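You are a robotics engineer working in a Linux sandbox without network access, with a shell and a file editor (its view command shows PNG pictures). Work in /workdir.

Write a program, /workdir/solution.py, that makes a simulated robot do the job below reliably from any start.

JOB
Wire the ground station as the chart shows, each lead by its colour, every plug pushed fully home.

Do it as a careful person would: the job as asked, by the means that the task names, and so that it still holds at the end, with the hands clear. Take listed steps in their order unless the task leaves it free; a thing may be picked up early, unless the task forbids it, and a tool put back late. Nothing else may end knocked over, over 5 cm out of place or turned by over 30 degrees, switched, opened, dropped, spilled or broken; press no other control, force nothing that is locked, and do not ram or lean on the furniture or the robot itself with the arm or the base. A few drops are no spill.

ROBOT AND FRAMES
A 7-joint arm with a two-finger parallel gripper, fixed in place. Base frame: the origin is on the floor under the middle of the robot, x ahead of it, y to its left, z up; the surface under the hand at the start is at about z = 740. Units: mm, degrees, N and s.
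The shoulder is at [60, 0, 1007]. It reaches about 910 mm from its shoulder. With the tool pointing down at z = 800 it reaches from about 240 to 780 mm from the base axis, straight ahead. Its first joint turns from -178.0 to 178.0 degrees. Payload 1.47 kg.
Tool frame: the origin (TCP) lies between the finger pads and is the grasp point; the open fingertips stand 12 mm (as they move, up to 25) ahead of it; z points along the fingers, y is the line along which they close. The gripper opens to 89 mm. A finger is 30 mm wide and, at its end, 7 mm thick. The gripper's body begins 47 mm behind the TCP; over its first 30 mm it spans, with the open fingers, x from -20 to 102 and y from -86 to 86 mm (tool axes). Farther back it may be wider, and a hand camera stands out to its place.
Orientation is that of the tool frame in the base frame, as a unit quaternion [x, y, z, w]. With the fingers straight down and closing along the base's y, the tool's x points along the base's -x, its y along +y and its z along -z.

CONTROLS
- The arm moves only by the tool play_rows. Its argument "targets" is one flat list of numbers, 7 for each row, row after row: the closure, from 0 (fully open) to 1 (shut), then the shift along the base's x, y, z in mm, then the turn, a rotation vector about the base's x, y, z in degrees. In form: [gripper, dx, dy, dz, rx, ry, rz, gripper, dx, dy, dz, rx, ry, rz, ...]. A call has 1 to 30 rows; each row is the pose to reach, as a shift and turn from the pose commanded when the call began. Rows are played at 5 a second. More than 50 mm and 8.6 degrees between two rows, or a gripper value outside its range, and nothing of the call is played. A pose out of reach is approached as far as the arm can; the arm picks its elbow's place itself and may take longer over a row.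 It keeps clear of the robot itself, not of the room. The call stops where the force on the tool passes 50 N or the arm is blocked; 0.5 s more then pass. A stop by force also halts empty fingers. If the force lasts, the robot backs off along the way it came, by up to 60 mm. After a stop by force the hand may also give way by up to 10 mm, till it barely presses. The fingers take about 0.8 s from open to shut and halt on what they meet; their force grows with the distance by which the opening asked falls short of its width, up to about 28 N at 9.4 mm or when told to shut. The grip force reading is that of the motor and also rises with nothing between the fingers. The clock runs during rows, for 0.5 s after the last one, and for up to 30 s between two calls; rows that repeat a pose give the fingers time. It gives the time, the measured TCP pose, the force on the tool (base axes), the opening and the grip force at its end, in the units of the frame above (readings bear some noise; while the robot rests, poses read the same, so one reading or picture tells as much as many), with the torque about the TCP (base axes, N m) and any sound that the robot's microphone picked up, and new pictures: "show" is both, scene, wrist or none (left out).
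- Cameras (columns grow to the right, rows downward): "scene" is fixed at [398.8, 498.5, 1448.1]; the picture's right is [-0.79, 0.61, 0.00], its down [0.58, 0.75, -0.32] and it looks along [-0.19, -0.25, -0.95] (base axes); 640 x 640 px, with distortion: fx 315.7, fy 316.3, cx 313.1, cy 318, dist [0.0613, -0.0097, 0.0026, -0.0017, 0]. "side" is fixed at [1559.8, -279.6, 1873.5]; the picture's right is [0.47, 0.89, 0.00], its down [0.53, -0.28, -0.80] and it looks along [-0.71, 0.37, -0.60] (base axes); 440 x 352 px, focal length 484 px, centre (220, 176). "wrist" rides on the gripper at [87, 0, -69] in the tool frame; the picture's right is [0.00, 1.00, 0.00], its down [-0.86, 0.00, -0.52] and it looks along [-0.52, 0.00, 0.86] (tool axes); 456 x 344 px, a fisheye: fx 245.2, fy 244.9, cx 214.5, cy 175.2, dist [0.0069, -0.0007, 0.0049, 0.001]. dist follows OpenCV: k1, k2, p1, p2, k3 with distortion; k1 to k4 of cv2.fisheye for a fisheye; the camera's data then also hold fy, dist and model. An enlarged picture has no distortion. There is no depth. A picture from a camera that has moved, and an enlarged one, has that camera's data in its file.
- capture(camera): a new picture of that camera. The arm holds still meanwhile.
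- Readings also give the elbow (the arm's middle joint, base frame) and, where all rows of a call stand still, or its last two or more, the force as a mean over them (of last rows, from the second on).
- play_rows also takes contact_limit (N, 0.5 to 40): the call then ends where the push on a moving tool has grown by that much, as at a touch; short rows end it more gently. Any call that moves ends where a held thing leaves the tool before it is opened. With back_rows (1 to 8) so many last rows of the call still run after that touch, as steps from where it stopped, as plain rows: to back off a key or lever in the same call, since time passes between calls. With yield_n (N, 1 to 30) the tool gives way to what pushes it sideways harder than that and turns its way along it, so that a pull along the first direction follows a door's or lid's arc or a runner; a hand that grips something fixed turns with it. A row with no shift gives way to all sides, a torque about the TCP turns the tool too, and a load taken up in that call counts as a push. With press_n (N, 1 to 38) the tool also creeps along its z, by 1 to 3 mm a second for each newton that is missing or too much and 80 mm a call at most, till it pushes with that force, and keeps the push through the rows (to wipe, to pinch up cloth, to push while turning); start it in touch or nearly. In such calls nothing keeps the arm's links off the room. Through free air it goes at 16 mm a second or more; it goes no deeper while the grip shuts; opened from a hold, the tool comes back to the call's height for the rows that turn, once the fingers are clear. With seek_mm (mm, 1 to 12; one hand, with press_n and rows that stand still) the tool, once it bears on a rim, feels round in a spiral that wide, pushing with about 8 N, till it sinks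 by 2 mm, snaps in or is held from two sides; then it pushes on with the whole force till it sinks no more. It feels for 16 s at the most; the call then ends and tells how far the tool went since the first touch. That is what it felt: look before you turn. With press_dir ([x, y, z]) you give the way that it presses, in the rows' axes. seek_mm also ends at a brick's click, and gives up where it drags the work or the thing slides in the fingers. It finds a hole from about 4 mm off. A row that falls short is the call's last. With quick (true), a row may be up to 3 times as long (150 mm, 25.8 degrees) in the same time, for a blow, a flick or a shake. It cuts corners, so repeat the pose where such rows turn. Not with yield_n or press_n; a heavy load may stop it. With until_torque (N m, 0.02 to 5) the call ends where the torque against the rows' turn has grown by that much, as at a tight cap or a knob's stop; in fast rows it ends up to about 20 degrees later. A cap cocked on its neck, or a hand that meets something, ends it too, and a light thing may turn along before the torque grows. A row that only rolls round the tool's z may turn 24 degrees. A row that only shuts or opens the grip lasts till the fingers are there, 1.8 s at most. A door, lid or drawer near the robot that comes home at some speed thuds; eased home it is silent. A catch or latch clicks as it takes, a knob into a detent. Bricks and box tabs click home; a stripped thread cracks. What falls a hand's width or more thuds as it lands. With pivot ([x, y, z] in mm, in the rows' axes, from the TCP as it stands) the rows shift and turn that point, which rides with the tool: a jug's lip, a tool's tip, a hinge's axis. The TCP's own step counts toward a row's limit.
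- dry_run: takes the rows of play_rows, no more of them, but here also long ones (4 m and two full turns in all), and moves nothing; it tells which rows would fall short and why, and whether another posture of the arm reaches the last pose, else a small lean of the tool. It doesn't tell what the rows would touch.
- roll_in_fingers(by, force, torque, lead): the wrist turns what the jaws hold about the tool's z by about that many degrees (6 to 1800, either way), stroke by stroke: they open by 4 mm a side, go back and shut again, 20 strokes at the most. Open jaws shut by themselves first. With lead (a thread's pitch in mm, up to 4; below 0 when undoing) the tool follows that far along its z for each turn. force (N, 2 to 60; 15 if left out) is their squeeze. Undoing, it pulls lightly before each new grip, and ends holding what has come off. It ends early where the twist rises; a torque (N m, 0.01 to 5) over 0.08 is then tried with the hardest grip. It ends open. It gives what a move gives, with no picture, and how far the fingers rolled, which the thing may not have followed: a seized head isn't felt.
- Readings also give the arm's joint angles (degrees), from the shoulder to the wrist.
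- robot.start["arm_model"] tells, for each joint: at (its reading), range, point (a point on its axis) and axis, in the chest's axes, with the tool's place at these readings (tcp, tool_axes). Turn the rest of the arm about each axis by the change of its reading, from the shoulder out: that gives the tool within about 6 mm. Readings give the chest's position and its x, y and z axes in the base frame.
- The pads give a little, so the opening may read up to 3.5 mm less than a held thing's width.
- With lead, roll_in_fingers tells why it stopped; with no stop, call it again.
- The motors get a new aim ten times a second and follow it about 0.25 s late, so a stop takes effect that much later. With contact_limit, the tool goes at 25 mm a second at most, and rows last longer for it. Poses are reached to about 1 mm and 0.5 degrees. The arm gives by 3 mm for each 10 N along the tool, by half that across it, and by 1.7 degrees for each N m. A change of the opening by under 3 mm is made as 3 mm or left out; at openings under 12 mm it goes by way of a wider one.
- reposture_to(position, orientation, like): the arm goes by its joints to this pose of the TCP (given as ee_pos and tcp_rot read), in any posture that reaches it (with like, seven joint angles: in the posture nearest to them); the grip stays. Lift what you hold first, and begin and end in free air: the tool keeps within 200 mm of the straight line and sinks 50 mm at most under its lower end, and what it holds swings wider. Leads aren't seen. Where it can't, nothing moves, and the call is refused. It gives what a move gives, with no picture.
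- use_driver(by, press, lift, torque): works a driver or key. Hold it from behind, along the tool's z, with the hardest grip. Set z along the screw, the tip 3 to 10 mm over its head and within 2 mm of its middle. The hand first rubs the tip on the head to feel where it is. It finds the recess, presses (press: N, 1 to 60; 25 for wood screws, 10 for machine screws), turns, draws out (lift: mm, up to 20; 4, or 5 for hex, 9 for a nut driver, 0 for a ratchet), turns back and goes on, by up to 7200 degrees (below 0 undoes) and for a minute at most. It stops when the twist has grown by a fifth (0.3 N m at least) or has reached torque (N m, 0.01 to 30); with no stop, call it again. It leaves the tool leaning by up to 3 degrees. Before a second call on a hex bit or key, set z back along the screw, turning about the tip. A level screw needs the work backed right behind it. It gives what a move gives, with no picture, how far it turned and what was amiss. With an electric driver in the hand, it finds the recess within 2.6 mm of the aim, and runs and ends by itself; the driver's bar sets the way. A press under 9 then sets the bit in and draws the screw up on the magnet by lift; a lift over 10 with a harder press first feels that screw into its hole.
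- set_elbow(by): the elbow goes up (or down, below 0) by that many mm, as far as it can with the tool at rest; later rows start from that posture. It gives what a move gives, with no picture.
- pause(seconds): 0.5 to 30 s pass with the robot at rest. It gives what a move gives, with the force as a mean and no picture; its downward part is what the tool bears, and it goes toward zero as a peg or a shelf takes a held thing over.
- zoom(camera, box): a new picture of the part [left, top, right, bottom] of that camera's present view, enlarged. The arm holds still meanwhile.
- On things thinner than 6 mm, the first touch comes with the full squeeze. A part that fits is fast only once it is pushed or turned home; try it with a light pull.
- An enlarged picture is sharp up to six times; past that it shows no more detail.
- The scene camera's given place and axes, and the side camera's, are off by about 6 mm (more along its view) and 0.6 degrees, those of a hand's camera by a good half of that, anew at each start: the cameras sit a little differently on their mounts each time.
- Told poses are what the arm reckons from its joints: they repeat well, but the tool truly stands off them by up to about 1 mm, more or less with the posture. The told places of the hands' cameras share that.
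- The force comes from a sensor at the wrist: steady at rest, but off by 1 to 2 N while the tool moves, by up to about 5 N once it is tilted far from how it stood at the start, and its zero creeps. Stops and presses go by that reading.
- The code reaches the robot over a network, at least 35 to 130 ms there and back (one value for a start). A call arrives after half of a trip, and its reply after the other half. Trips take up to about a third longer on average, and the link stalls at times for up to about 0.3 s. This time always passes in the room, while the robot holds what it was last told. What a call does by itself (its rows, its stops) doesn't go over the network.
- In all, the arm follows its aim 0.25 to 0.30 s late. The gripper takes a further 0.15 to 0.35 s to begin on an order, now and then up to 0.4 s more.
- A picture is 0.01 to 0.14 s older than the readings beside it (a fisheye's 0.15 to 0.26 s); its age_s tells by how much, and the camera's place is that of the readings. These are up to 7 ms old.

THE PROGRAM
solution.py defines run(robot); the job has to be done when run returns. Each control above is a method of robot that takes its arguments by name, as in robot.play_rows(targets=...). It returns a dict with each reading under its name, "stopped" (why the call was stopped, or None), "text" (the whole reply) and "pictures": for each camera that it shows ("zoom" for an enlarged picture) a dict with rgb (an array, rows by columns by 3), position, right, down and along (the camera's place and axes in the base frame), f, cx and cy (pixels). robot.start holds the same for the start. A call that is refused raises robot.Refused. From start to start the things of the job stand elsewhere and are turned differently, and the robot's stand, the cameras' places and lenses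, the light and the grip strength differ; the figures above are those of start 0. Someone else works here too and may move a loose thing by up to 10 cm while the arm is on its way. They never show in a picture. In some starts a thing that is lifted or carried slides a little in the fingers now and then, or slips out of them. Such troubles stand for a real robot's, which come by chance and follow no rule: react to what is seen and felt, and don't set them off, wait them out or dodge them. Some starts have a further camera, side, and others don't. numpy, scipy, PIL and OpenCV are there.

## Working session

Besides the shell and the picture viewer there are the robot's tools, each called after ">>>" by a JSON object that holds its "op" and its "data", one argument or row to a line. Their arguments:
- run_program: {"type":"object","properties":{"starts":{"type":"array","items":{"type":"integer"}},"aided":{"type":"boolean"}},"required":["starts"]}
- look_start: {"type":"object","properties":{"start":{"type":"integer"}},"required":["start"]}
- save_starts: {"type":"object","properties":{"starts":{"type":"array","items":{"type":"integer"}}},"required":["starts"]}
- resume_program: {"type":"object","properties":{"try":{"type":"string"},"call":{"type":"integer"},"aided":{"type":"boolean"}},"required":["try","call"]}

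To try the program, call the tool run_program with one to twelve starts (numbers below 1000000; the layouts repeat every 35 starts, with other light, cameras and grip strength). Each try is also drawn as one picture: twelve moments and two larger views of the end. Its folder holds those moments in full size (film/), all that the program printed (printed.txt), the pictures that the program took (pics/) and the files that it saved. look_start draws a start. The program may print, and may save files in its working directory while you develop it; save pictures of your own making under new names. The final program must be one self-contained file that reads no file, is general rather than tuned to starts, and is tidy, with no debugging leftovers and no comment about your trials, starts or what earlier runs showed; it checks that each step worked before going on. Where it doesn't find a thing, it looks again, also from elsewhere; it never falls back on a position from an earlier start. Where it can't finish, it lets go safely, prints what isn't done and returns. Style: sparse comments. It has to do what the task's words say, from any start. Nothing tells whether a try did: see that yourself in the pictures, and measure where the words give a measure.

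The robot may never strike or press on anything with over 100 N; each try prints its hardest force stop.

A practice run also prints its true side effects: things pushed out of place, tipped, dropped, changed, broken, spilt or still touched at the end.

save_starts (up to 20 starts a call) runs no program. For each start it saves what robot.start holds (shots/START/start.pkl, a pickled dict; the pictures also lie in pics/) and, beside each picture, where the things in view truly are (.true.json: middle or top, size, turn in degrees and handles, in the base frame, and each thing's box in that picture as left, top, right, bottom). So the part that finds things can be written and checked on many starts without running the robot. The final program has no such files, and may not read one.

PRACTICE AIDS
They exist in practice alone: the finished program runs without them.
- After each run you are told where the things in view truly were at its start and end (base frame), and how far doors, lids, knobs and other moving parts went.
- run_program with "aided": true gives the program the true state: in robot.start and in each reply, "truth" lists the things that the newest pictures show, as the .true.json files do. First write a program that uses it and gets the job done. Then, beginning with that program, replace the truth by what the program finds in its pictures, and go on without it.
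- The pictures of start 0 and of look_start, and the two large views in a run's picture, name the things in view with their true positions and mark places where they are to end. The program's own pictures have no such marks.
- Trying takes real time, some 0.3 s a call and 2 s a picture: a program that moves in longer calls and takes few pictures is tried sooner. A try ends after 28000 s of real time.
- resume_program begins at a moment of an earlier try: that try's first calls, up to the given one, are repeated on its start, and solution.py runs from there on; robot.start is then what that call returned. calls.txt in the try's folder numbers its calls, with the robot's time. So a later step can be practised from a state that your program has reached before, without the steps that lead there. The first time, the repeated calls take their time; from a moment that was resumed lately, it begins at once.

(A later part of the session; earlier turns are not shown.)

```bash
cd /workdir && cat src/70_job.py
```

```text
LIGHT_PUSH, HARDEST_PUSH = 11.0, 41.0
SEARCH = [(0, 0), (0, 1.8), (0, -1.8), (1.8, 0), (-1.8, 0), (0, 3.6), (0, -3.6),
          (1.8, 2), (-1.8, 2), (1.8, -2), (-1.8, -2)]


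def before_socket(station, socket, held):
    """The tool's poses on the last stretch to a socket: above and before it, right before it, and past home."""
    seat, R = seat_pose(station, socket, held)
    pin = pin_length(socket)
    return [(seat + station.axes @ [0, y, z], R) for y, z in ((-pin - 30, 35), (-pin - 10, 6), (3, 0))]


def carry_ways(station, held, start, goal, anchor):
    """Lists of poses along which a held plug stays clear of the station and doesn't pull on its anchor."""
    parts = np.vstack([hand_points(2 * PLUG_HALF[1]), held.centre + np.outer((-25, 0, 29), held.axes[:, 0])])
    tail = held.centre - (PLUG_HALF[0] + SLEEVE) * held.axes[:, 0]
    (a, A), (b, B) = start, goal
    need = min(12, *(station.distance(p + parts @ R.T).min() - 2 for p, R in (start, goal)))
    for rise, out in sorted(itertools.product((15, 45, 80, 130), (0, 25, 55, 90)), key=sum):
        first, last = station.local(np.array([a, b]))
        first[2] = last[2] = max(first[2], last[2]) + rise
        last[1] -= out
        first[1] = min(first[1], max(last[1], first[1] - out))
        way = [(station.base(first), A), (station.base(last), B), goal]
        poses = waypoints([start, *way])
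        if station.distance(np.array([p + parts @ R.T for p, R in poses])).min() < need:
            continue
        if anchor is not None:
            spans = [np.linalg.norm(p + R @ tail - anchor) for p, R in poses]
            if max(spans) > max(spans[0] + 8, LEAD_LENGTH - 35):
                continue
        yield way


class Attempt(NamedTuple):
    """A try at a plug that lay at a place: the style of the grasp on its body, or the spot on its cable."""
    colour: str
    place: np.ndarray
    style: Style = None
    spot: np.ndarray = None


class Job:
    def __init__(self, arm, station, pairs):
        self.arm, self.station, self.pairs = arm, station, pairs
        self.colours = {socket: colour for colour, pair in pairs.items() for socket in pair}
        self.overview, self.plugs, self.attempts = None, [], []
        self.snap_forces, self.felt_home = {}, set()

    def open_sockets(self, colour):
        return [s for s in self.pairs[colour] if s not in self.station.filled]

    def anchor(self, colour):
        """Where the lead leaves its plugged end, if it has one."""
        for socket in set(self.pairs[colour]) & self.station.filled:
            return self.station.socket(socket) - (2 * PLUG_HALF[0] + SLEEVE) * self.station.inward

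    def overlook(self, stands):
        """Look down on the table from several places, the nearest first. Gives the wide views and the enlarged ones."""
        arm, station, wide, enlarged = self.arm, self.station, [], []
        for x, y, z in sorted(stands, key=lambda stand: abs(stand[0] - station.local(arm.p)[0])):
            field = [(x + side, *edge) for side in (-200, 0, 200) for edge in ((-235, 0), (-5, 45))]
            arm.aim(station.base(field), station.base([x, y, z]))
            wide.append(arm.look())
            enlarged += [arm.look(station.base(corners((x, -245, 0), (x + side, 0, 0)))) for side in (-240, 240)]
        return wide, enlarged

    def add_plugs(self, plugs, views):
        """Add the loose plugs in the views that aren't known yet, each from the view that is most nearly above it."""
        for plug in sorted((p for view in views for p in find_plugs(view, self.station)),
                           key=lambda p: (len(self.failed_at(p)) // 2, np.linalg.norm(p.centre - p.view.place))):
            gaps = [np.linalg.norm(p.centre - plug.centre) for p in plugs if p.colour == plug.colour]
            if len(gaps) < len(self.open_sockets(plug.colour)) and all(gap > 25 for gap in gaps):
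                plugs.append(replace(plug, view=self.overview))
        return len(plugs) + len(self.station.filled) == len(SOCKETS)

    def survey(self):
        """Look over sockets and table, and again from elsewhere if a plug doesn't show. Gives the loose plugs."""
        station, plugs = self.station, []
        wide, enlarged = self.overlook([(-150, -120, 360), (290, -120, 360)])
        self.overview = Overview(station, wide + enlarged)
        nearest = {s: min(wide, key=lambda view: np.linalg.norm(view.place - station.socket(s))) for s in self.colours}
        changed = [s for s, view in nearest.items()
                   if (s in station.filled) == (standing_out(view, station, s, self.colours[s]) is None)]
        for socket, out in self.inspect(changed).items():
            if socket not in self.snap_forces:
                self.reseat(socket, out)
        if not (self.add_plugs(plugs, wide) or self.add_plugs(plugs, enlarged)):
            trace("missing plugs", len(plugs), len(station.filled))
            self.add_plugs(plugs, sum(self.overlook([(70, -230, 270)]), []))
        unseen = [colour for colour in self.pairs if all(p.colour != colour for p in plugs)]
        return plugs + [plug for colour in unseen for plug in self.hidden_plug(colour)]

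    def hidden_plug(self, colour):
        """The loose plug of a half plugged lead doesn't show: it is taken to lie where its cable ends."""
        if len(self.open_sockets(colour)) == 1:
            cable = trace_cable(self.overview, colour, self.anchor(colour))
            if len(cable) > 20:
                trace("hidden plug", colour, self.station.local(cable[-3]))
                yield lying(colour, *cable[-3, :2], heading_of(cable[-3] - cable[-8]), self.overview)

    def inspect(self, sockets):
        """Look closely at sockets and note which hold their plug. Gives how far those stand out."""
        arm, station, outs = self.arm, self.station, {}
        for _, group in itertools.groupby(sorted(sockets), key=lambda s: SOCKETS[s][0]):
            frames = {s: station.base(corners((SOCKETS[s][2] - 16, -50, 30), (SOCKETS[s][2] + 16, 0, 50)))
                      for s in group}
            points = np.vstack(list(frames.values()))
            arm.aim(points, points.mean(0) + station.axes @ [0, -70, 190])
            for socket, frame in frames.items():
                out = standing_out(arm.look(frame), station, socket, self.colours[socket])
                trace("inspect", socket, out)
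                if out is None:
                    station.filled.discard(socket)
                    self.snap_forces.pop(socket, None)
                else:
                    station.filled.add(socket)
                    outs[socket] = out
        return outs

    def all_home(self):
        """The last check. A plug that stands out from the row of the others is pushed home."""
        outs = self.inspect(range(len(SOCKETS)))
        if len(outs) < len(SOCKETS):
            return False
        x = np.array([SOCKETS[s][2] for s in outs])
        slope, offset, *_ = stats.theilslopes(list(outs.values()), x, method="joint")
        row = np.minimum(offset + slope * x, 1.5)
        doubtful = [s for s, out in outs.items()
                    if s not in self.snap_forces or out > row[s] + 1 and s not in self.felt_home]
        for socket in doubtful:
            self.reseat(socket, outs[socket])
        return not doubtful

    def neighbours(self, plug):
        return [other for other in self.plugs if other is not plug and np.linalg.norm(other.centre - plug.centre) < 90]

    def failed_at(self, plug):
        """The tries that were made in vain at a plug that lies here."""
        return [a for a in self.attempts if a.colour == plug.colour and np.linalg.norm(a.place - plug.centre) < 20]

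    def lay_of(self, colour):
        """How a lead lies and which of its plugs goes to which socket; no lay if its loose plugs don't show."""
        station, sockets = self.station, self.open_sockets(colour)
        own = sorted((p for p in self.plugs if p.colour == colour), key=lambda p: station.local(p.centre)[0])
        if sockets and not own:
            return None, {}
        if len(own) < len(sockets):
            hidden = lying(colour, *(own[0].centre - (LEAD_LENGTH + 50) * own[0].axes[:, 0])[:2], own[0].heading + 180)
            own = sorted([*own, hidden], key=lambda p: station.local(p.centre)[0])
        goes = dict(zip(sockets, own))
        ends = [End(s, station.local(goes[s].centre)[:2], (goes[s].axes[:, 0] @ station.axes)[:2])
                if s in goes else End(s) for s in self.pairs[colour]]
        return Lay(*ends), {s: plug for s, plug in goes.items() if plug.view}

    def choose(self):
        """The socket to fill next and its plug, such that the leads get least in one another's way."""
        leads = [lead for lead in (self.lay_of(colour) for colour in self.pairs) if lead[0]]
        lays, known, best = tuple(lay for lay, _ in leads), {}, None
        steps = [(step_trouble(lays, lay, socket) + trouble_ahead(advance(lays, lay, socket), known)
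                  + len(self.failed_at(plug)) ** 2 / 2, socket, plug)
                 for lay, goes in leads for socket, plug in goes.items()]
        for trouble, socket, plug in sorted(steps):
            if best and trouble > best[0]:
                break
            grasp = plan_grasp(self.arm, plug, socket, self.neighbours(plug))
            trace("option", plug.colour, socket, self.station.local(plug.centre)[:2].round(), round(wrap(plug.heading - self.station.facing)), round(trouble, 1), grasp and (tuple(grasp.style), round(grasp.cost, 1)))
            weight = 0.15 if len(self.open_sockets(plug.colour)) == 1 else 0.5
            trouble += weight * min(grasp.cost if grasp else np.inf, 10)
            if not best or trouble < best[0]:
                best = trouble, socket, plug
        if not best:
            raise Trouble("no loose plug is in sight")
        return best[1:]

    def look_again(self, plug, reach):
        """The same plug in an enlarged picture, or None."""
        view = self.arm.look(plug.patch((-reach, reach), (-reach, reach)).reshape(-1, 3))
        middle = self.station.local(plug.centre)[:2]
        found = [p for p in find_plugs(view, self.station, middle - reach, middle + reach) if p.colour == plug.colour]
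        return min(found, key=lambda p: np.linalg.norm(p.centre - plug.centre), default=None)

    def study(self, plug):
        """The plug as a close look from above shows it, or None."""
        station = self.station
        x, y, _ = station.local(plug.centre)
        for eye in ([x, min(y, -75), 240], [x + 50, y - 90, 220], [x - 50, y - 90, 220]):
            self.arm.aim(plug.patch((-55, 55), (-55, 55)).reshape(-1, 3), station.base(eye), plug.heading)
            seen = self.look_again(plug, 65)
            if seen:
                return seen

    def hover(self, grasp, onward=()):
        """Go over a grasp in a posture from which the arm gets down to it and, if it can, to the onward poses."""
        arm = self.arm
        goals, costs = arm.planner.postures(grasp.hover, grasp.R)
        ahead = [(grasp.p - 3 * grasp.up, grasp.R), (grasp.hover, grasp.R)]
        if not len(goals):
            raise Trouble(f"the {grasp.plug.colour} lead is out of reach")
        further = np.minimum(arm.planner.line_cost(goals, ahead[1:] + list(onward)), 9)
        costs = 2 * arm.planner.line_cost(goals, ahead[::-1]) + further + costs / 2
        order = np.argsort(costs)[:np.sum(costs < costs.min() + 7)]
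        trace("hover costs", costs[order][:3], further[order][:3])
        for _ in range(3):
            arm.travel(grasp.hover, grasp.R, (goals[order], costs[order]))
            if arm.reaches(*ahead, *onward):
                return
            trace("hover posture won't do")
            order = order[(np.abs(goals[order] - arm.q).max(1) > 40) & (further[order] < 9)]
            if not len(order):
                break
        if not arm.reaches(*ahead):
            raise Trouble(f"the arm doesn't reach the {grasp.plug.colour} lead")

    def refine(self, grasp):
        """The same grasp, on a last look from where the hand hovers."""
        old = grasp.plug
        new = self.look_again(old, 45)
        if not new:
            view = self.arm.look(old.patch((-45, 45), (-45, 45)).reshape(-1, 3))
            trace("not seen from hover")
            if view.sample(view.colours[old.colour], old.patch(np.arange(-12, 13, 2), (-3, 0, 3))).mean() < 0.25:
                raise Trouble(f"the {old.colour} plug is no longer there")
            return grasp
        swing = wrap(2 * (new.heading - old.heading)) / 2
        trace("refine", (new.centre - old.centre) @ old.axes, round(swing, 1))
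        if np.linalg.norm(new.centre - old.centre) > 6 or abs(swing) > 10:
            raise Trouble(f"the {old.colour} plug has moved")
        return Grasp(lying(old.colour, *new.centre[:2], old.heading + swing, old.view), grasp.style)

    def close_on(self, grasp, gap, widths):
        """Feel for the table, rise by gap and shut on something within widths. Gives how high the hand stayed."""
        arm, up = self.arm, grasp.up
        arm.closure = 1 - grasp.opening / FULL_OPENING
        arm.line(grasp.p + 48 * up, grasp.R)
        arm.line(grasp.p + 18 * up, grasp.R, contact_limit=4)
        if not arm.stopped:
            arm.line(grasp.p - (0 if grasp.style.rise else 4) * up, grasp.R, step=2.0, contact_limit=3)
        high = (arm.p - grasp.p) @ up + TABLE_GAP * bool(arm.stopped)
        trace("touch", round(high, 2))
        if high + grasp.style.rise > 7:
            raise Trouble("something is in the way of the fingers")
        if arm.stopped and not grasp.sink:
            arm.line(arm.p + gap * up, grasp.R)
        arm.closure = 1.0
        arm.line(arm.p - max(grasp.sink - TABLE_GAP, 0) * up, rest=6)
        trace("opening", arm.opening)
        if not widths[0] < arm.opening < widths[1]:
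            raise Trouble("the fingers didn't shut on what they were to take")
        return high

    def take(self, grasp):
        """Take a plug and lift it. Gives the hold that is to be expected.

        The fingers stay wider on a plug that rests on an edge, but also on one that has a cable beside it.
        """
        arm, style = self.arm, grasp.style
        widest = PLUG_DIAGONAL + 0.3 if grasp.clutter() < 0.15 else 15.8 if abs(style.roll) > 8 else 13.7
        high = self.close_on(grasp, TABLE_GAP, (9 if style.rough else 12.2, widest))
        high -= max(arm.opening / 2 - PLUG_HALF[1], 0)
        if not arm.line(arm.p + 45 * grasp.up, contact_limit=7 if style.roll else 5):
            raise Trouble("the plug didn't come up")
        return replace(grasp.held, centre=grasp.held.centre - high * nominal_hold("", style.tilt).axes[:, 2])

    def tug(self, grasp, shift):
        """Take a lead by its cable and draw its plug to a better place."""
        arm, spot = self.arm, grasp.plug
        frame = spot.patch((-45, 45), (-45, 45)).reshape(-1, 3)
        arm.aim(frame, spot.centre + 230 * UP, spot.heading)
        spot = centred(spot, arm.look(frame))
        grasp = spot and cable_grasp(arm, spot, shift)
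        trace("tug spot", grasp and (self.station.local(spot.centre), round(grasp.clutter(), 2)))
        if not grasp or grasp.clutter() > 0.9:
            raise Trouble("the cable can't be taken there")
        self.hover(grasp, [(grasp.p + 14 * UP + shift, grasp.R)])
        self.close_on(grasp, 0.0, (0.3, 5.5))
        if arm.line(arm.p + 14 * UP, contact_limit=6):
            arm.line(arm.p + shift, contact_limit=4)
        trace("tug ended", arm.stopped, arm.opening)
        self.let_go()

    def carry(self, held, goal, *onward):
        """Carry the held plug to a pose from which the onward ones are reached. Tells whether there is a way."""
        arm = self.arm
        for way in itertools.islice(carry_ways(self.station, held, (arm.p, arm.R), goal, self.anchor(held.colour)), 8):
            if arm.reaches(*way, *onward):
                for goal in way:
                    for pose in waypoints([(arm.p, arm.R), goal])[:0:-6][::-1]:
                        self.carry_to(pose, held.colour)
                return True
        trace("no way to carry")
        return False

    def carry_to(self, pose, colour):
        """A stretch that is short, since the force reading drifts as the tool turns."""
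        arm = self.arm
        arm.tare()
        arm.line(*pose, rest=0, contact_limit=5)
        if arm.stopped and arm.opening > PLUG_HALF[1] and np.linalg.norm(arm.load) < 4:
            trace("carry goes on", arm.load)
            arm.line(*pose, rest=0, contact_limit=5)
        if arm.stopped:
            trace("carry stopped", arm.stopped, arm.load)
            raise Trouble(f"the {colour} lead got caught or slipped")

    def lay_down(self, held):
        """Put the held plug on a free part of the table, where it can be taken well."""
        arm, station = self.arm, self.station
        now = Plug(held.colour, arm.p + arm.R @ held.centre, arm.R @ held.axes)
        anchor, others, options = self.anchor(held.colour), self.overview.others(held.colour), []
        xs = station.local(now.centre)[0] + np.arange(-150, 151, 15)
        for x, y, swing in itertools.product(xs, range(-185, -80, 10), (0, 25, -25, 50, -50)):
            plug = lying(held.colour, *station.base([x, y, 0])[:2], now.heading + swing)
            if anchor is None or np.linalg.norm(plug.centre - anchor) < LEAD_LENGTH - 20:
                way = np.linalg.norm((plug.centre - now.centre)[:2]) / 60 + abs(swing) / 80
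                turned = abs(wrap(plug.heading - station.facing)) / 60
                options.append((awkwardness(station, self.overview, others, plug) + way + turned, plug))
        for _, plug in sorted(options, key=lambda o: o[0])[:30]:
            R = plug.axes @ held.axes.T
            p = plug.centre - R @ held.centre
            if station.distance(p + arm.planner.hand @ R.T).min() > 12 and self.carry(held, (p + 30 * UP, R), (p, R)):
                trace("lay down at", station.local(plug.centre))
                break
        self.let_go()

    def let_go(self):
        """Lower the hand till it touches, open it and rise."""
        arm = self.arm
        lowest = (arm.p + hand_points(arm.opening) @ arm.R.T)[:, 2].min() - TABLE
        if lowest > 8:
            arm.line(arm.p - (lowest - 3) * UP, step=5, contact_limit=2.5)
        self.withdraw()

    def withdraw(self, back=0.0):
        """Open the fingers and get them out from round the plug."""
        arm = self.arm
        arm.grip(READY_OPENING + 2, rest=3)
        arm.settle(arm.p + self.station.axes @ [0, -back, 24], step=10)
        self.rise()

    def rise(self):
        """Go up higher than a lead can follow. One that hangs on the fingers is slackened till it drops off."""
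        arm, low = self.arm, self.arm.p
        for swing in (0, 60, -60, 120, -120, 180):
            arm.tare()
            arm.line(arm.p + max(TABLE + 250 - arm.p[2], 0) * UP, contact_limit=4)
            if not arm.stopped:
                return
            pull = level(heading_of(arm.load) + swing)
            trace("CAUGHT", self.station.local(arm.p), arm.load)
            arm.line(low, contact_limit=4)
            for length in (35, 25, 15):
                if self.station.distance(arm.p + length * pull + hand_points(arm.opening) @ arm.R.T).min() > 6:
                    arm.line(arm.p + length * pull, contact_limit=4)
                    break
        raise Trouble("a lead hangs on the hand")

    def to_go(self, socket, held):
        """How far the held plug stands from home."""
        arm, station = self.arm, self.station
        return (station.socket(socket) - arm.p - arm.R @ held.centre) @ station.inward - PLUG_HALF[0]

    def creep(self, socket, entered):
        """A short push. The hand yields sideways, and turns with a pin that has entered, so that it doesn't jam."""
        arm, inward, mouth = self.arm, self.station.inward, self.station.socket(socket)
        across = np.eye(3) - np.outer(inward, inward)
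        spin = Rot.from_rotvec(entered * TURN_YIELD * across @ arm.twist(mouth), degrees=True).as_matrix()
        swing = (spin - np.eye(3)) @ (arm.p - mouth)
        arm.nudge((3 if entered else 2) * inward + YIELD * across @ arm.load + swing, spin @ arm.R)

    def press(self, socket, held, most, entered):
        """Push till the plug snaps in, then firmly against its stop. Tells whether the pin is in its hole.

        The push stays light till the pin gives way or is well past the socket's face.
        """
        arm, inward, hardest, touch = self.arm, self.station.inward, 0.0, -np.inf
        for _ in range(25):
            left, hardest = self.to_go(socket, held), max(hardest, np.linalg.norm(arm.load))
            touch = max(touch, left) if arm.load @ inward < -2 else touch
            entered = entered or arm.snapped or left < max(touch - 0.7, pin_length(socket) - 4.5)
            trace("push", "left %.1f" % left, arm.load @ self.station.axes, (100 * arm.twist(self.station.socket(socket)) @ self.station.axes).round(), (arm.p + arm.R @ held.centre - self.station.socket(socket)) @ self.station.axes, Rot.from_matrix(arm.R @ seat_pose(self.station, socket, held)[1].T).as_rotvec(degrees=True) @ self.station.axes)
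            if arm.snapped or left < -4.5 or hardest > (most if entered else LIGHT_PUSH):
                break
            self.creep(socket, entered)
        if arm.snapped:
            self.snap_forces[socket] = hardest
            for _ in range(6):
                if -arm.load @ inward < np.clip(hardest + 5, 18, 29) and self.to_go(socket, held) > left - 2.5:
                    self.creep(socket, True)
                    trace("firm", "left %.1f" % self.to_go(socket, held), arm.load @ self.station.axes)
        arm.relax()
        return entered

    def push_home(self, socket, held):
        """Feel for the socket's hole and push the held plug in. Tells whether it snapped home."""
        arm, station = self.arm, self.station
        seat, R = seat_pose(station, socket, held)
        pin, droop = pin_length(socket), 1.5 * held.axes[2, 0] ** 2
        arm.tare()
        arm.line(*before_socket(station, socket, held)[1], step=10, rest=0, contact_limit=6)
        for right, up in SEARCH:
            start = seat + station.axes @ [right, -pin - 4.5, up + droop]
            if not arm.settle(start, R, step=5, rest=3):
                trace("NOT AT START", arm.p - start)
                break
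            arm.tare()
            arm.line(start + 9.5 * station.inward, R, step=1.5, rest=0, contact_limit=4)
            entered = self.press(socket, held, HARDEST_PUSH, False)
            trace("tried", right, up, "left %.1f" % self.to_go(socket, held), "force 0", int(arm.snapped), (arm.p - seat) @ station.axes)
            if entered or arm.opening < PLUG_HALF[1]:
                break
        left = self.to_go(socket, held)
        if not arm.snapped:
            self.draw_out(pin + 10 - left)
            return False
        # Where a plug snapped home tells how deep the sockets truly lie.
        station.origin -= np.clip(left, -1, 2.5) / (1 + len(self.snap_forces)) * station.inward
        trace("origin", station.origin)
        return True

    def draw_out(self, length):
        arm = self.arm
        arm.settle(arm.p - length * self.station.inward, step=2.5)
        arm.line(arm.p + self.station.axes @ [0, -20, 30], contact_limit=6)

    def reseat(self, socket, out):
        """Take hold of a plug in its socket and push it home. One that never snaps in is drawn out for a new try."""
        arm, station = self.arm, self.station
        held = nominal_hold(self.colours[socket], suited_tilts(station, socket)[0])
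        seat, R = seat_pose(station, socket, held)
        grip = seat - max(out, 0) * station.inward
        arm.grip(READY_OPENING + 2)
        arm.travel(grip + station.axes @ [0, -25, 60], R)
        arm.line(grip + station.axes @ [0, -7, 22], R, contact_limit=5)
        if not arm.line(grip, R, step=4, rest=3, contact_limit=5):
            raise Trouble(f"the plug in {socket_name(socket)} can't be taken")
        arm.tare()
        arm.grip(0, rest=6)
        self.press(socket, held, min(self.snap_forces.get(socket, 20) + 12, HARDEST_PUSH), True)
        left = self.to_go(socket, held)
        trace("reseat", socket, left, arm.load, arm.opening, arm.snapped)
        if not arm.snapped and (socket not in self.snap_forces or left > 3.5):
            station.filled.discard(socket)
            self.snap_forces.pop(socket, None)
            self.draw_out(pin_length(socket) + 10 - left)
            return self.lay_down(held)
        self.felt_home.add(socket)
        self.withdraw(8)

    def connect(self, socket, grasp):
        """Take a plug and plug it in, or at least lay it where that can be done."""
        arm, station, onward = self.arm, self.station, []
        if not grasp.style.rough and fits(station, socket, grasp.held, 1.5):
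            last = before_socket(station, socket, grasp.held)
            onward = next(carry_ways(station, grasp.held, (grasp.hover, grasp.R), last[0], None), []) + last
        self.hover(grasp, onward)
        expected = self.take(self.refine(grasp))
        held = onward and measure_hold(arm, expected, socket)
        if held and fits(station, socket, held, 1.5) and self.carry(held, *before_socket(station, socket, held)):
            held = measure_hold(arm, expected, socket)
            if held and fits(station, socket, held, 1.5) and self.push_home(socket, held):
                station.filled.add(socket)
                return self.withdraw(8)
        if arm.opening < 3:
            raise Trouble(f"the {grasp.plug.colour} plug slipped out")
        self.lay_down(held or expected)

    def work_on(self, socket, sighted):
        """One try at a plug: by its body where that promises well, else by its cable."""
        failed = self.failed_at(sighted)
        self.felt_home.clear()
        self.attempts.append(Attempt(sighted.colour, sighted.centre))
        plug = self.study(sighted)
        if not plug and not failed:
            raise Trouble(f"the {sighted.colour} plug is no longer there")
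        styles, spots = [a.style for a in failed if a.style], [a.spot for a in failed if a.spot is not None]
        grasp = plug and plan_grasp(self.arm, plug, socket, self.neighbours(sighted), styles)
        trace("close", plug and (plug.centre - sighted.centre) @ plug.axes, grasp and (tuple(grasp.style), round(grasp.cost, 1), "clutter", round(grasp.clutter(), 2), "bite", int(grasp.bite())))
        cost = grasp.cost + 2 * len(styles) + 8 * snared(self.station, self.pairs, plug, 0) if grasp else np.inf
        if cost > 4.5:
            tug = plan_tug(self.arm, sighted, self.anchor(sighted.colour), self.pairs, spots)
            trace("tug plan", tug and (round(tug[0].cost, 1), self.station.local(tug[0].plug.centre)[:2], (tug[1] @ self.station.axes)[:2]))
            if tug and 3 + 0.45 * tug[0].cost + 0.7 * len(spots) < cost:
                self.attempts[-1] = self.attempts[-1]._replace(spot=tug[0].plug.centre)
                return self.tug(*tug)
        if not grasp:
            raise Trouble(f"the {sighted.colour} plug is out of reach")
        self.attempts[-1] = self.attempts[-1]._replace(style=grasp.style)
        self.connect(socket, grasp)

    def wire(self):
        """Tells whether all plugs were seen to be home."""
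        for _ in range(45):
            try:
                self.clear_hand()
                if len(self.station.filled) < len(SOCKETS):
                    self.plugs = self.survey()
                    socket, plug = self.choose()
                    trace("=== next", plug.colour, socket)
                    self.work_on(socket, plug)
                elif self.all_home():
                    return True
            except (Trouble, self.arm.robot.Refused) as trouble:
                trace("TROUBLE", trouble)
        return False

    def clear_hand(self):
        """Put down what the fingers hold, and get the hand well above the leads."""
        arm = self.arm
        if arm.closure == 1 and arm.opening > 1:
            self.let_go()
        elif arm.p[2] < TABLE + 200:
            arm.closure = min(arm.closure, 1 - READY_OPENING / FULL_OPENING)
            self.rise()


def run(robot):
    arm = Arm(robot)
    try:
        arm.grip(READY_OPENING)
        station = measure_station(arm, locate_station(arm))
        job = Job(arm, station, study_chart(arm, station))
    except (Trouble, robot.Refused) as trouble:
        print(f"Nothing is wired: {trouble}.")
        return
    if job.wire():
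        print("All leads are plugged in as the chart shows.")
    else:
        missing = [f"{job.colours[s]} plug in {socket_name(s)}" for s in sorted(set(job.colours) - station.filled)]
        print("Not done:", ", ".join(missing) or "the last check of the plugs")
    with suppress(Trouble, robot.Refused):
        job.clear_hand()
```

```bash
cd /workdir && python3 - <<'E'
import glob, cv2, numpy as np
rows=[]
for r in ('033_start113','033_start106','033_start131'):
    fs=sorted(glob.glob(f'runs/{r}/pics/*_zoom.png'), key=lambda f:int(f.split('/')[-1].split('_')[0]))[-10:]
    ims=[cv2.imread(f) for f in fs]
    print(r,[ (f.split('/')[-1],i.shape) for f,i in zip(fs,ims)])
    rows.append(np.hstack([cv2.resize(i,(190,int(190*1.4))) for i in ims]))
cv2.imwrite('tmp/fin033.png',np.vstack(rows))
E
```

```text
033_start113 [('859_zoom.png', (456, 456, 3)), ('860_zoom.png', (456, 456, 3)), ('863_zoom.png', (456, 456, 3)), ('864_zoom.png', (456, 456, 3)), ('865_zoom.png', (456, 456, 3)), ('868_zoom.png', (456, 456, 3)), ('869_zoom.png', (456, 456, 3)), ('870_zoom.png', (456, 456, 3)), ('873_zoom.png', (456, 456, 3)), ('874_zoom.png', (456, 456, 3))]
033_start106 [('702_zoom.png', (456, 456, 3)), ('703_zoom.png', (456, 456, 3)), ('706_zoom.png', (456, 456, 3)), ('707_zoom.png', (456, 456, 3)), ('708_zoom.png', (456, 456, 3)), ('711_zoom.png', (456, 456, 3)), ('712_zoom.png', (456, 456, 3)), ('713_zoom.png', (456, 456, 3)), ('717_zoom.png', (456, 456, 3)), ('718_zoom.png', (456, 456, 3))]
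033_start131 [('609_zoom.png', (456, 456, 3)), ('610_zoom.png', (456, 456, 3)), ('613_zoom.png', (456, 456, 3)), ('614_zoom.png', (456, 456, 3)), ('615_zoom.png', (456, 456, 3)), ('618_zoom.png', (456, 456, 3)), ('619_zoom.png', (456, 456, 3)), ('620_zoom.png', (456, 456, 3)), ('623_zoom.png', (456, 456, 3)), ('624_zoom.png', (456, 456, 3))]
```

View /workdir/tmp/fin033.png

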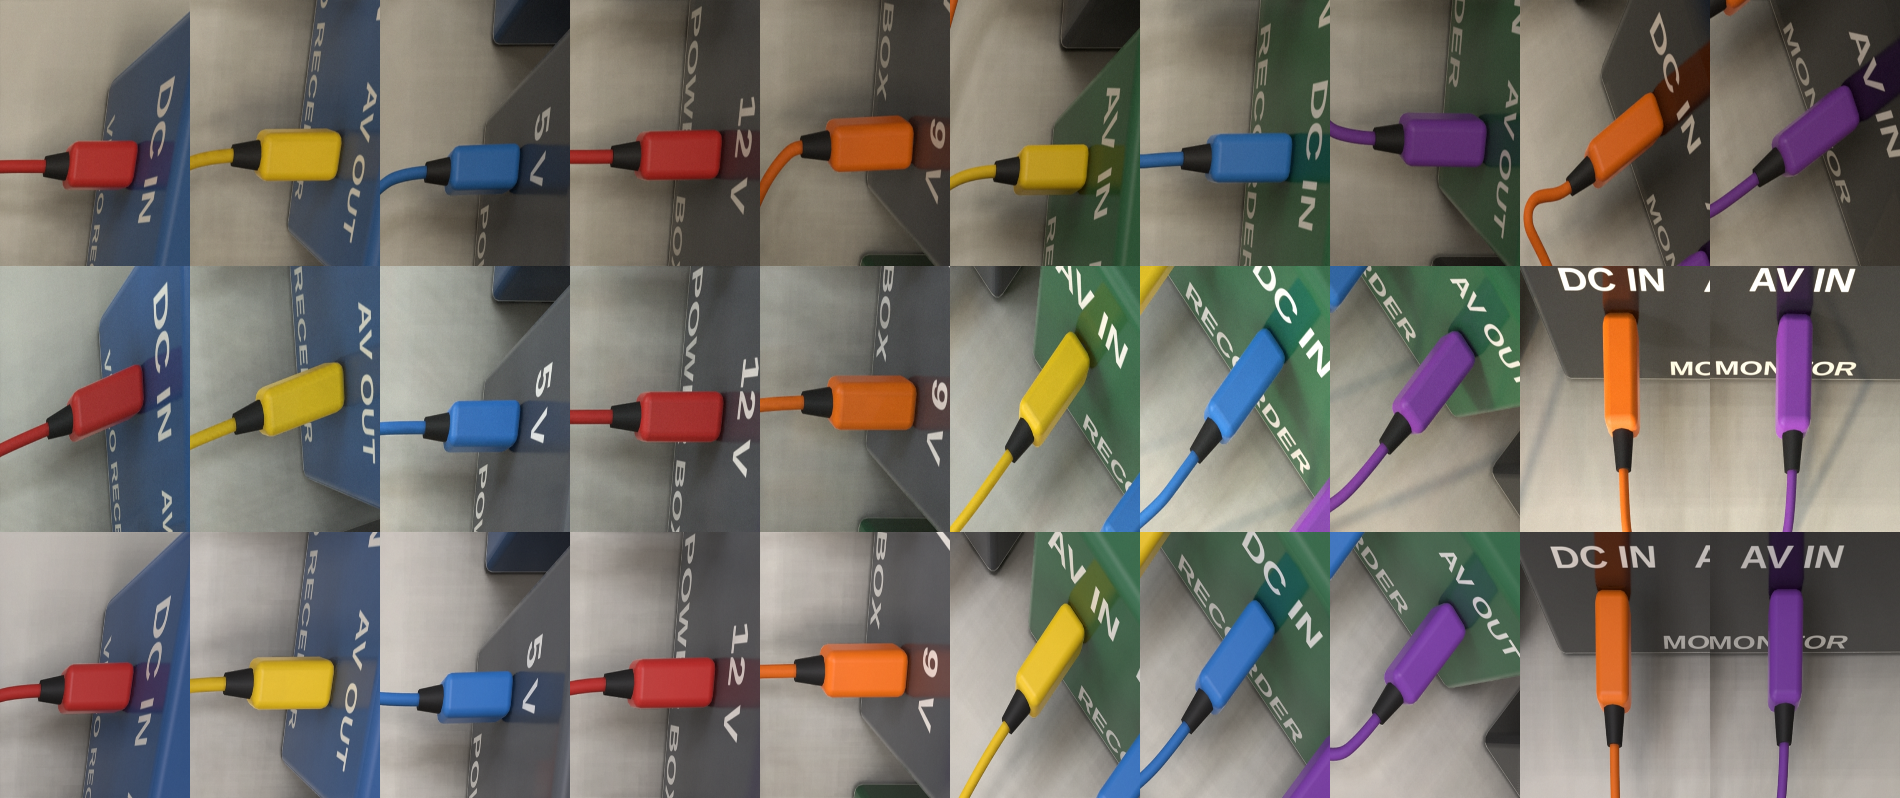

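View /workdir/runs/033_start113/film.png

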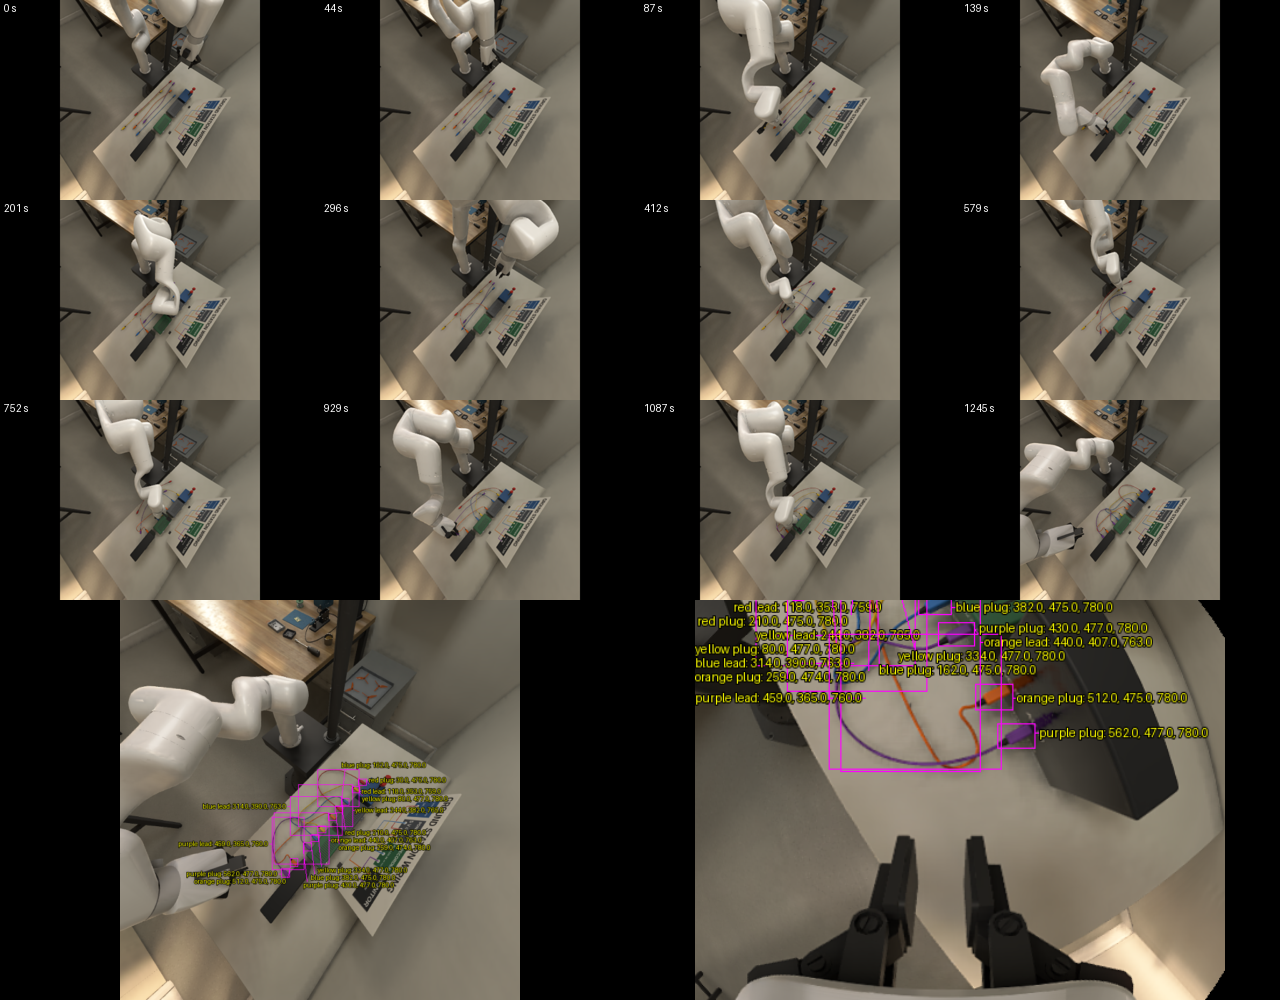

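```bash
cd /workdir && ls; f=$(ls shots/*/pics/*true.json shots/*/*true.json 2>/dev/null | head -1); echo $f; head -c 900 $f; echo; cat build.sh; cat src/30_arm.py
```

```text
__pycache__
base.py
build.sh
cam.py
coarse.py
debug.py
ed.py
exp1.py
exp2.py
exp3.py
exp4.py
exp_model66.py
final.py
kin.py
kin2.py
kq.py
layouts.py
lib.py
mont.py
ortho.py
pics
pv.py
rs.py
runs
shots
showlog.py
sl.sh
solution.py
src
start0
t.py
tmp
shots/0/pics/000_scene.true.json
{"time_s": 0.0, "things": [{"name": "red lead", "centre": [265.0, 430.0, 743.0], "corners": [[45.0, 416.0, 746.0], [45.0, 416.0, 746.0], [484.0, 447.0, 747.0], [484.0, 447.0, 747.0]], "top_z": 747.0, "box": [260, 302, 407, 434]}, {"name": "red plug", "centre": [23.0, 415.0, 746.0], "size": [13.0, 13.0, 50.0], "yaw": 94.0, "tilt": 90, "foot_top_z": [740.0, 753.0], "box": [405, 290, 420, 304]}, {"name": "red plug", "centre": [507.0, 450.0, 747.0], "size": [13.0, 13.0, 50.0], "yaw": -83.0, "tilt": 89, "foot_top_z": [740.0, 754.0], "box": [241, 432, 261, 453]}, {"name": "yellow lead", "centre": [339.0, 290.0, 743.0], "corners": [[119.0, 305.0, 746.0], [558.0, 275.0, 746.0], [558.0, 275.0, 746.0], [119.0, 305.0, 746.0]], "top_z": 747.0, "box": [185, 285, 352, 388]}, {"name": "yellow plug", "centre": [94.0, 307.0, 746.0], "size": [13.0, 13.0, 54.0], "yaw": 86.0, "tilt": 90, "foot_top_z": [740.
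#!/bin/bash
cd /workdir
python3 - "$@" <<'P'
import glob,sys
parts=[open(f).read().strip('\n') for f in sorted(glob.glob('src/*.py'))]+[open(f).read().strip('\n') for f in sys.argv[1:]]
open('solution.py','w').write('\n\n\n'.join(parts)+'\n')
P
python3 -m py_compile solution.py && wc -l solution.py
def finger_tip(opening):
    """How far the fingertips stand ahead of the TCP."""
    return np.sqrt(55.0 ** 2 - (opening / 2 - 9.0) ** 2) - 30.0


def hand_points(opening):
    """Points on the outside of the hand and its camera, in the tool frame."""
    gap, tip = opening / 2, finger_tip(opening)
    side = [(x, gap + y, tip - z) for x in (-15, 0, 15) for y, z in ((0, 0), (7, 0), (7, 12), (7, 25), (7, 40))]
    side += [(x, gap + y, tip - z) for x in (-8, 8)
             for y, z in ((14, 10), (14, 25), (18, 45), (29, 54), (40, 62), (51, 70), (47, 84))]
    side += [(x * a, y * b, z)
             for x, y, z in ((22, 52, -47), (27, 53, -72), (31, 52, -98), (34, 50, -124), (37, 47, -150))
             for a, b in ((-1, 0), (1, 0), (-1, 0.5), (1, 0.5), (-0.8, 1), (0.8, 1), (0, 1))]
    side += [(38 * np.cos(a), 38 * np.sin(a), -180) for a in np.linspace(0, np.pi, 5)] + [(0, 53, -165)]
    side += [(x, 14, z)
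             for x, z in ((-56, -84), (-56, -102), (-56, -121), (97, -67), (109, -88), (87, -101), (74, -80))]
    side = np.array(side, float)
    return np.vstack([side, side * [1, -1, 1]])


def segment_distance(points, a, b):
    t = np.clip((points - a) @ (b - a) / ((b - a) @ (b - a)), 0, 1)
    return np.linalg.norm(points - a - t[..., None] * (b - a), axis=-1)


LEAST_BEND = 42.0
STUCK = 30.0


class Planner:
    """Chooses postures, and ways between them, that keep off the station, the table and the robot itself."""

    MAST = np.array([[-80.0, 190.0, 700.0], [-95.0, 180.0, 1900.0]])

    def __init__(self, start):
        self.kin, self.station, self.dice = Kinematics(start), None, np.random.default_rng(0)
        self.hand = hand_points(READY_OPENING)
        self.column = np.array([self.kin.shoulder * [1, 1, 0], self.kin.shoulder])

    def gaps(self, q):
        """Free room in mm: round the hand, round the links, and between the arm and the robot's own body."""
        elbow, wrist, tcp, R = self.kin.forward(q)
        hand = tcp[..., None, :] + self.hand[::2] @ np.swapaxes(R, -1, -2)
        neck = tcp - 235 * R[..., 2]
        links = np.stack([neck, wrist, 0.7 * wrist + 0.3 * elbow, 0.35 * wrist + 0.65 * elbow, elbow], -2)
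        hand_gap, link_gap = hand[..., 2].min(-1) - TABLE - 30, links[..., 2].min(-1) - TABLE - 65
        if self.station:
            hand_gap = np.minimum(hand_gap, self.station.distance(hand).min(-1))
            link_gap = np.minimum(link_gap, self.station.distance(links).min(-1) - 62)
        upper = (elbow + self.kin.shoulder)[..., None, :] / 2
        own = np.minimum.reduce([
            segment_distance(hand, *self.column).min(-1) - 70,
            segment_distance(links[..., :2, :], *self.column).min(-1) - 125,
            segment_distance(hand, *self.MAST).min(-1) - 55,
            segment_distance(np.concatenate([links, upper], -2), *self.MAST).min(-1) - 105])
        return hand_gap, link_gap, own

    def strain(self, q):
        """How awkward postures are, by their joints alone."""
        spare = np.minimum(q - self.kin.limits[:, 0], self.kin.limits[:, 1] - q)
        spare[..., 3] = np.minimum(1.7 * (self.kin.limits[3, 1] - q[..., 3]), q[..., 3] - 30)
        low_elbow = np.maximum(self.kin.shoulder[2] + 250 - self.kin.forward(q)[0][..., 2], 0)
        low_elbow *= ramp(q[..., 3], 60, 130) + 0.3
        return (6 * (ramp(spare, 25, 0) ** 2).sum(-1) + (low_elbow / 90) ** 2
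                + 99 * (q[..., 3] < LEAST_BEND + 3)
                + (q[..., 2] / 80) ** 4 + (q[..., 2] / 120) ** 2 + (q[..., 4] / 170) ** 2)

    def postures(self, p, R, count=24):
        """Good postures for a pose with their costs, the best first."""
        q = self.kin.postures(p, R)
        cost = self.strain(q)
        keep = spread(q, cost, 2 * count)
        q, cost = q[keep], cost[keep]
        _, links, own = self.gaps(q)
        cost = cost + 4 * ramp(own, 35, 0) ** 2 + 3 * ramp(links, 30, 0) ** 2 + 99 * ((own < 0) | (links < 0))
        order = np.argsort(cost)[:count]
        order = order[cost[order] < 12]
        return q[order], cost[order]

    def line_cost(self, q, poses):
        """Cost of straight moves of the tool through poses from postures q; high where the arm would stretch or jam."""
        trail, misses = self.kin.follow(q, waypoints(poses))
        _, links, own = self.gaps(trail)
        stuck = (misses > 6) | (trail[..., 3] < LEAST_BEND) | (links < -10) | (own < -35)
        return np.minimum(self.strain(trail[-1]), 20) + 5 * ramp(own.min(0), 0, -35) + STUCK * stuck.any(0)

    def way_cost(self, a, b):
        """Cost of straight moves of the joints from postures a to postures b; infinite where they won't do."""
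        a, b = np.broadcast_arrays(a, b)
        steps = int(np.clip(np.abs(b - a).max(initial=0) / 9, 7, 22))
        t = np.linspace(0, 1, steps)[:, None]
        q = a[:, None] + t * (b - a)[:, None]
        tcp = self.kin.forward(q)[2]
        stray = np.linalg.norm(tcp - tcp[:, :1] - t * (tcp[:, -1:] - tcp[:, :1]), axis=-1).max(1)
        sink = np.minimum(tcp[:, 0, 2], tcp[:, -1, 2]) - tcp[..., 2].min(1)
        ok = (stray < 172) & (sink < 40)
        for gap, margin in zip(self.gaps(q[ok]), (25, 15, 10)):
            need = np.minimum(margin, gap[:, :1] - 2 + 150 * t[:, 0]), gap[:, -1:] - 2 + 150 * (1 - t[:, 0])
            stray[ok] += np.where((gap >= np.minimum(*need)).all(1), 0, np.inf)
        return np.where(ok, stray / 100 + np.linalg.norm((b - a) * [1, 1, 1, 1, 0.7, 0.7, 0.5], axis=1) / 120, np.inf)

    def route(self, q, goals, costs):
        """Postures that lead from q to one of the goals, straight or by way of others; none if there is no way."""
        direct = costs + self.way_cost(q[None], goals)
        for stops in () if direct.min() < costs.min() + 5 else (1, 1, 2, 2, 3, 3, 4):
            pick = self.dice.integers(min(len(goals), 12), size=700)
            t = np.linspace(0, 1, stops + 2)[:, None]
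            detour = self.dice.normal(size=(len(pick), 1, 7)) + 0.4 * self.dice.normal(size=(len(pick), stops + 2, 7))
            detour *= self.dice.uniform(2, 35, (len(pick), 1, 1)) * np.sin(np.pi * t)
            paths = np.clip(q + t * (goals[pick] - q)[:, None] + detour, *self.kin.limits.T)
            total = costs[pick] + self.stop_cost(paths[:, 1:-1]).max(1)
            for k in range(stops + 1):
                alive = np.argsort(total)[:min(np.isfinite(total).sum(), 250)]
                paths, total = paths[alive], total[alive] + self.way_cost(paths[alive, k], paths[alive, k + 1])
            if np.isfinite(total).any() and total.min() < direct.min():
                return list(paths[total.argmin(), 1:])
        return [goals[direct.argmin()]] if np.isfinite(direct.min()) else []

    def stop_cost(self, q):
        """Cost of postures on the way: they should have room, and keep the hand over the front of the table."""
        room, tcp = np.min(self.gaps(q), 0), self.kin.forward(q)[2]
        astray = ramp(np.abs(self.station.local(tcp)[..., 1] + 180), 150, 400) if self.station else 0
        return np.where(room > 25, 3 * ramp(room, 80, 25) + 5 * astray + self.strain(q) / 3, np.inf)


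def spread(q, cost, count):
    """The cheapest postures that differ from one another."""
    free, chosen = cost < 12, []
    while free.any() and len(chosen) < count:
        chosen.append(np.flatnonzero(free)[cost[free].argmin()])
        free &= np.abs(q - q[chosen[-1]]).max(1) > 12
    return np.array(chosen, int)


YIELD, TURN_YIELD = 0.35, 8.0  # mm for each N, degrees for each N m


class Arm:
    """The robot's controls, in absolute poses."""

    def __init__(self, robot):
        self.robot, self.planner = robot, Planner(robot.start)
        self.closure, self.fix, self.snapped = 0.0, np.zeros(6), False
        self.note(robot.start)
        self.tare()
        self.lens = View(robot.start["pictures"]["wrist"])
        self.eye = (self.lens.place - self.p) @ self.R
        self.eye_axes = self.lens.axes @ self.R

    def note(self, reply):
        self.p = np.array(reply["ee_pos"], float)
        self.R = Rot.from_quat(reply["tcp_rot"]).as_matrix()
        self.q = np.array(reply["joint angles"], float)
        self.opening, self.stopped = reply["opening"], reply["stopped"]
        self.force = np.array(reply.get("mean force", reply["wrist_force"]), float)
        self.torque = np.array(reply["wrist_torque"], float)
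        self.snapped |= "snap" in str(reply.get("heard"))

    def tare(self):
        """Loads and snaps count from now on."""
        self.idle_force, self.idle_torque, self.snapped = self.force, self.torque, False

    @property
    def load(self):
        return self.force - self.idle_force

    def twist(self, point):
        """The load's moment about a point, in N m."""
        return self.torque - self.idle_torque + np.cross(self.p - point, self.load) / 1000

    def rows(self, p, R, step, rest):
        shift, spin = np.asarray(p, float) - self.p, Rot.from_matrix(R @ self.R.T).as_rotvec(degrees=True)
        n = int(np.clip(np.ceil(max(np.linalg.norm(shift) / step, np.linalg.norm(spin) / 7)), 1, 30 - rest))
        return [float(x) for k in range(1, n + rest + 1)
                for x in (self.closure, *(shift * min(k, n) / n), *(spin * min(k, n) / n))]

    def line(self, p, R=None, step=20.0, rest=1, within=3.0, **options):
        """A straight move. Tells whether it ran to its end."""
        self.note(self.robot.play_rows(targets=self.rows(p, self.R if R is None else R, step, rest), **options))
        return not self.stopped and np.linalg.norm(self.p - p) < within

    def nudge(self, shift, R=None):
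        """A short step, after which the force is read at rest."""
        self.line(self.p + shift, R, rest=3)

    def relax(self):
        """Take the load off the tool, so that it stands where it is told to."""
        for _ in range(4):
            if np.linalg.norm(self.load) > 3:
                self.nudge(YIELD * self.load)

    def settle(self, p, R=None, **options):
        """A straight move, made good if it ends beside its goal."""
        return self.line(p, R, within=1.0, **options) or not self.stopped and self.line(p, R, **options)

    def reaches(self, *poses):
        """Whether straight moves would get through these poses."""
        rows = [x for p, R in poses for x in self.rows(p, R, np.inf, 0)[-7:]]
        return (self.planner.line_cost(self.q[None], [(self.p, self.R), *poses])[0] < STUCK
                and "fall short" not in self.robot.dry_run(targets=rows)["text"])

    def grip(self, opening, rest=2):
        self.closure = float(1 - opening / FULL_OPENING)
        self.line(self.p, rest=rest)

    def travel(self, p, R, goals=None):
        """Go through free air to a pose, in a posture of the planner's choice. A way that is left is planned anew."""
        goals, costs = self.planner.postures(p, R) if goals is None else goals
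        refusals = 0
        for _ in range(6):
            route = self.planner.route(self.q, goals, costs) if len(goals) and refusals < 3 else []
            if not route:
                break
            *stops, goal = route
            try:
                if all(self.reposture(*self.planner.kin.forward(q)[2:], q) for q in stops):
                    self.reposture(p, R, goal)
                    return self.note(self.robot.pause(seconds=0.5))
            except self.robot.Refused:
                refusals += 1
                others = np.abs(goals - goal).max(1) > 20
                goals, costs = goals[others], costs[others]
        raise Trouble("no way to the pose")

    def reposture(self, p, R, like):
        """Tells whether the arm took the posture that was asked for."""
        self.note(self.robot.reposture_to(position=[float(x) for x in p], like=like.tolist(),
                                          orientation=Rot.from_matrix(R).as_quat().tolist()))
        if self.stopped or np.linalg.norm(self.p - p) > 8:
            raise Trouble(self.stopped or "the arm fell short of its pose")
        return np.abs(self.q - like).max() < 12

    def pixels(self, points, p, R):
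        """Where the hand's camera would see points with the tool at a pose."""
        return self.lens.pixels(((points - p) @ R - self.eye) @ self.eye_axes.T)

    def viewpoints(self, points, eye, heading):
        """Tool poses from which the hand's camera, at eye, sees the points clear of the fingers; the best first."""
        options, ranked = [], []
        width, station = self.lens.rgb.shape[1], self.planner.station
        for angles in itertools.product(range(0, 360, 15), range(-60, 61, 5), range(-30, 31, 15)):
            R = tool_axes(*angles)
            p = eye - R @ self.eye
            u, v = self.pixels(points, p, R).T
            if u.min() > 12 and u.max() < width - 30 and v.min() > 10 and v.max() < 190:
                off = 0 if heading is None else wrap(angles[0] - heading)
                options.append(((off / 25) ** 2 + (angles[1] / 45) ** 2 + (angles[2] / 25) ** 2, p, R))
        for cost, p, R in sorted(options, key=lambda o: o[0]):
            if len(ranked) == 60:
                break
            hand = p + self.planner.hand @ R.T
            if hand[:, 2].min() > TABLE + 55 and (not station or station.distance(hand).min() > 30):
                goals, costs = self.planner.postures(p, R, 12)
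                if len(goals):
                    ranked.append((cost + (costs + np.linalg.norm(goals - self.q, axis=1) / 130).min(), p, R))
        return [pose for _, *pose in sorted(ranked, key=lambda o: o[0])]

    def aim(self, points, eye, heading=None):
        """Bring the hand's camera to eye, or else nearer to where the arm is at ease, looking at the points."""
        at_ease = 430 * level(heading_of(eye)) + (TABLE + 480) * UP
        for share in (0, 0.15, 0.35):
            for pose in self.viewpoints(points, eye + share * (at_ease - eye), heading)[:6:2]:
                try:
                    return self.travel(*pose)
                except Trouble:
                    continue
        raise Trouble("no place to look from")

    def in_tool_frame(self, view):
        right, down, along = self.eye_axes
        return View(dict(view.picture, position=self.eye, right=right, down=down, along=along), self.fix)

    def look(self, points=None):
        """A picture from the hand's camera, enlarged round the points if there are any."""
        if points is None:
            return View(self.robot.capture(camera="wrist")["pictures"]["wrist"], self.fix)
        uv, size = self.pixels(points, self.p, self.R), np.array(self.lens.rgb.shape[1::-1])
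        half = np.maximum((uv.max(0) - uv.min(0)) / 2, 38)
        middle = np.clip((uv.max(0) + uv.min(0)) / 2, 38, size - 38)
        box = [*np.maximum(middle - half, 0), *np.minimum(middle + half, size)]
        return View(self.robot.zoom(camera="wrist", box=[int(x) for x in box])["pictures"]["zoom"], self.fix)
```

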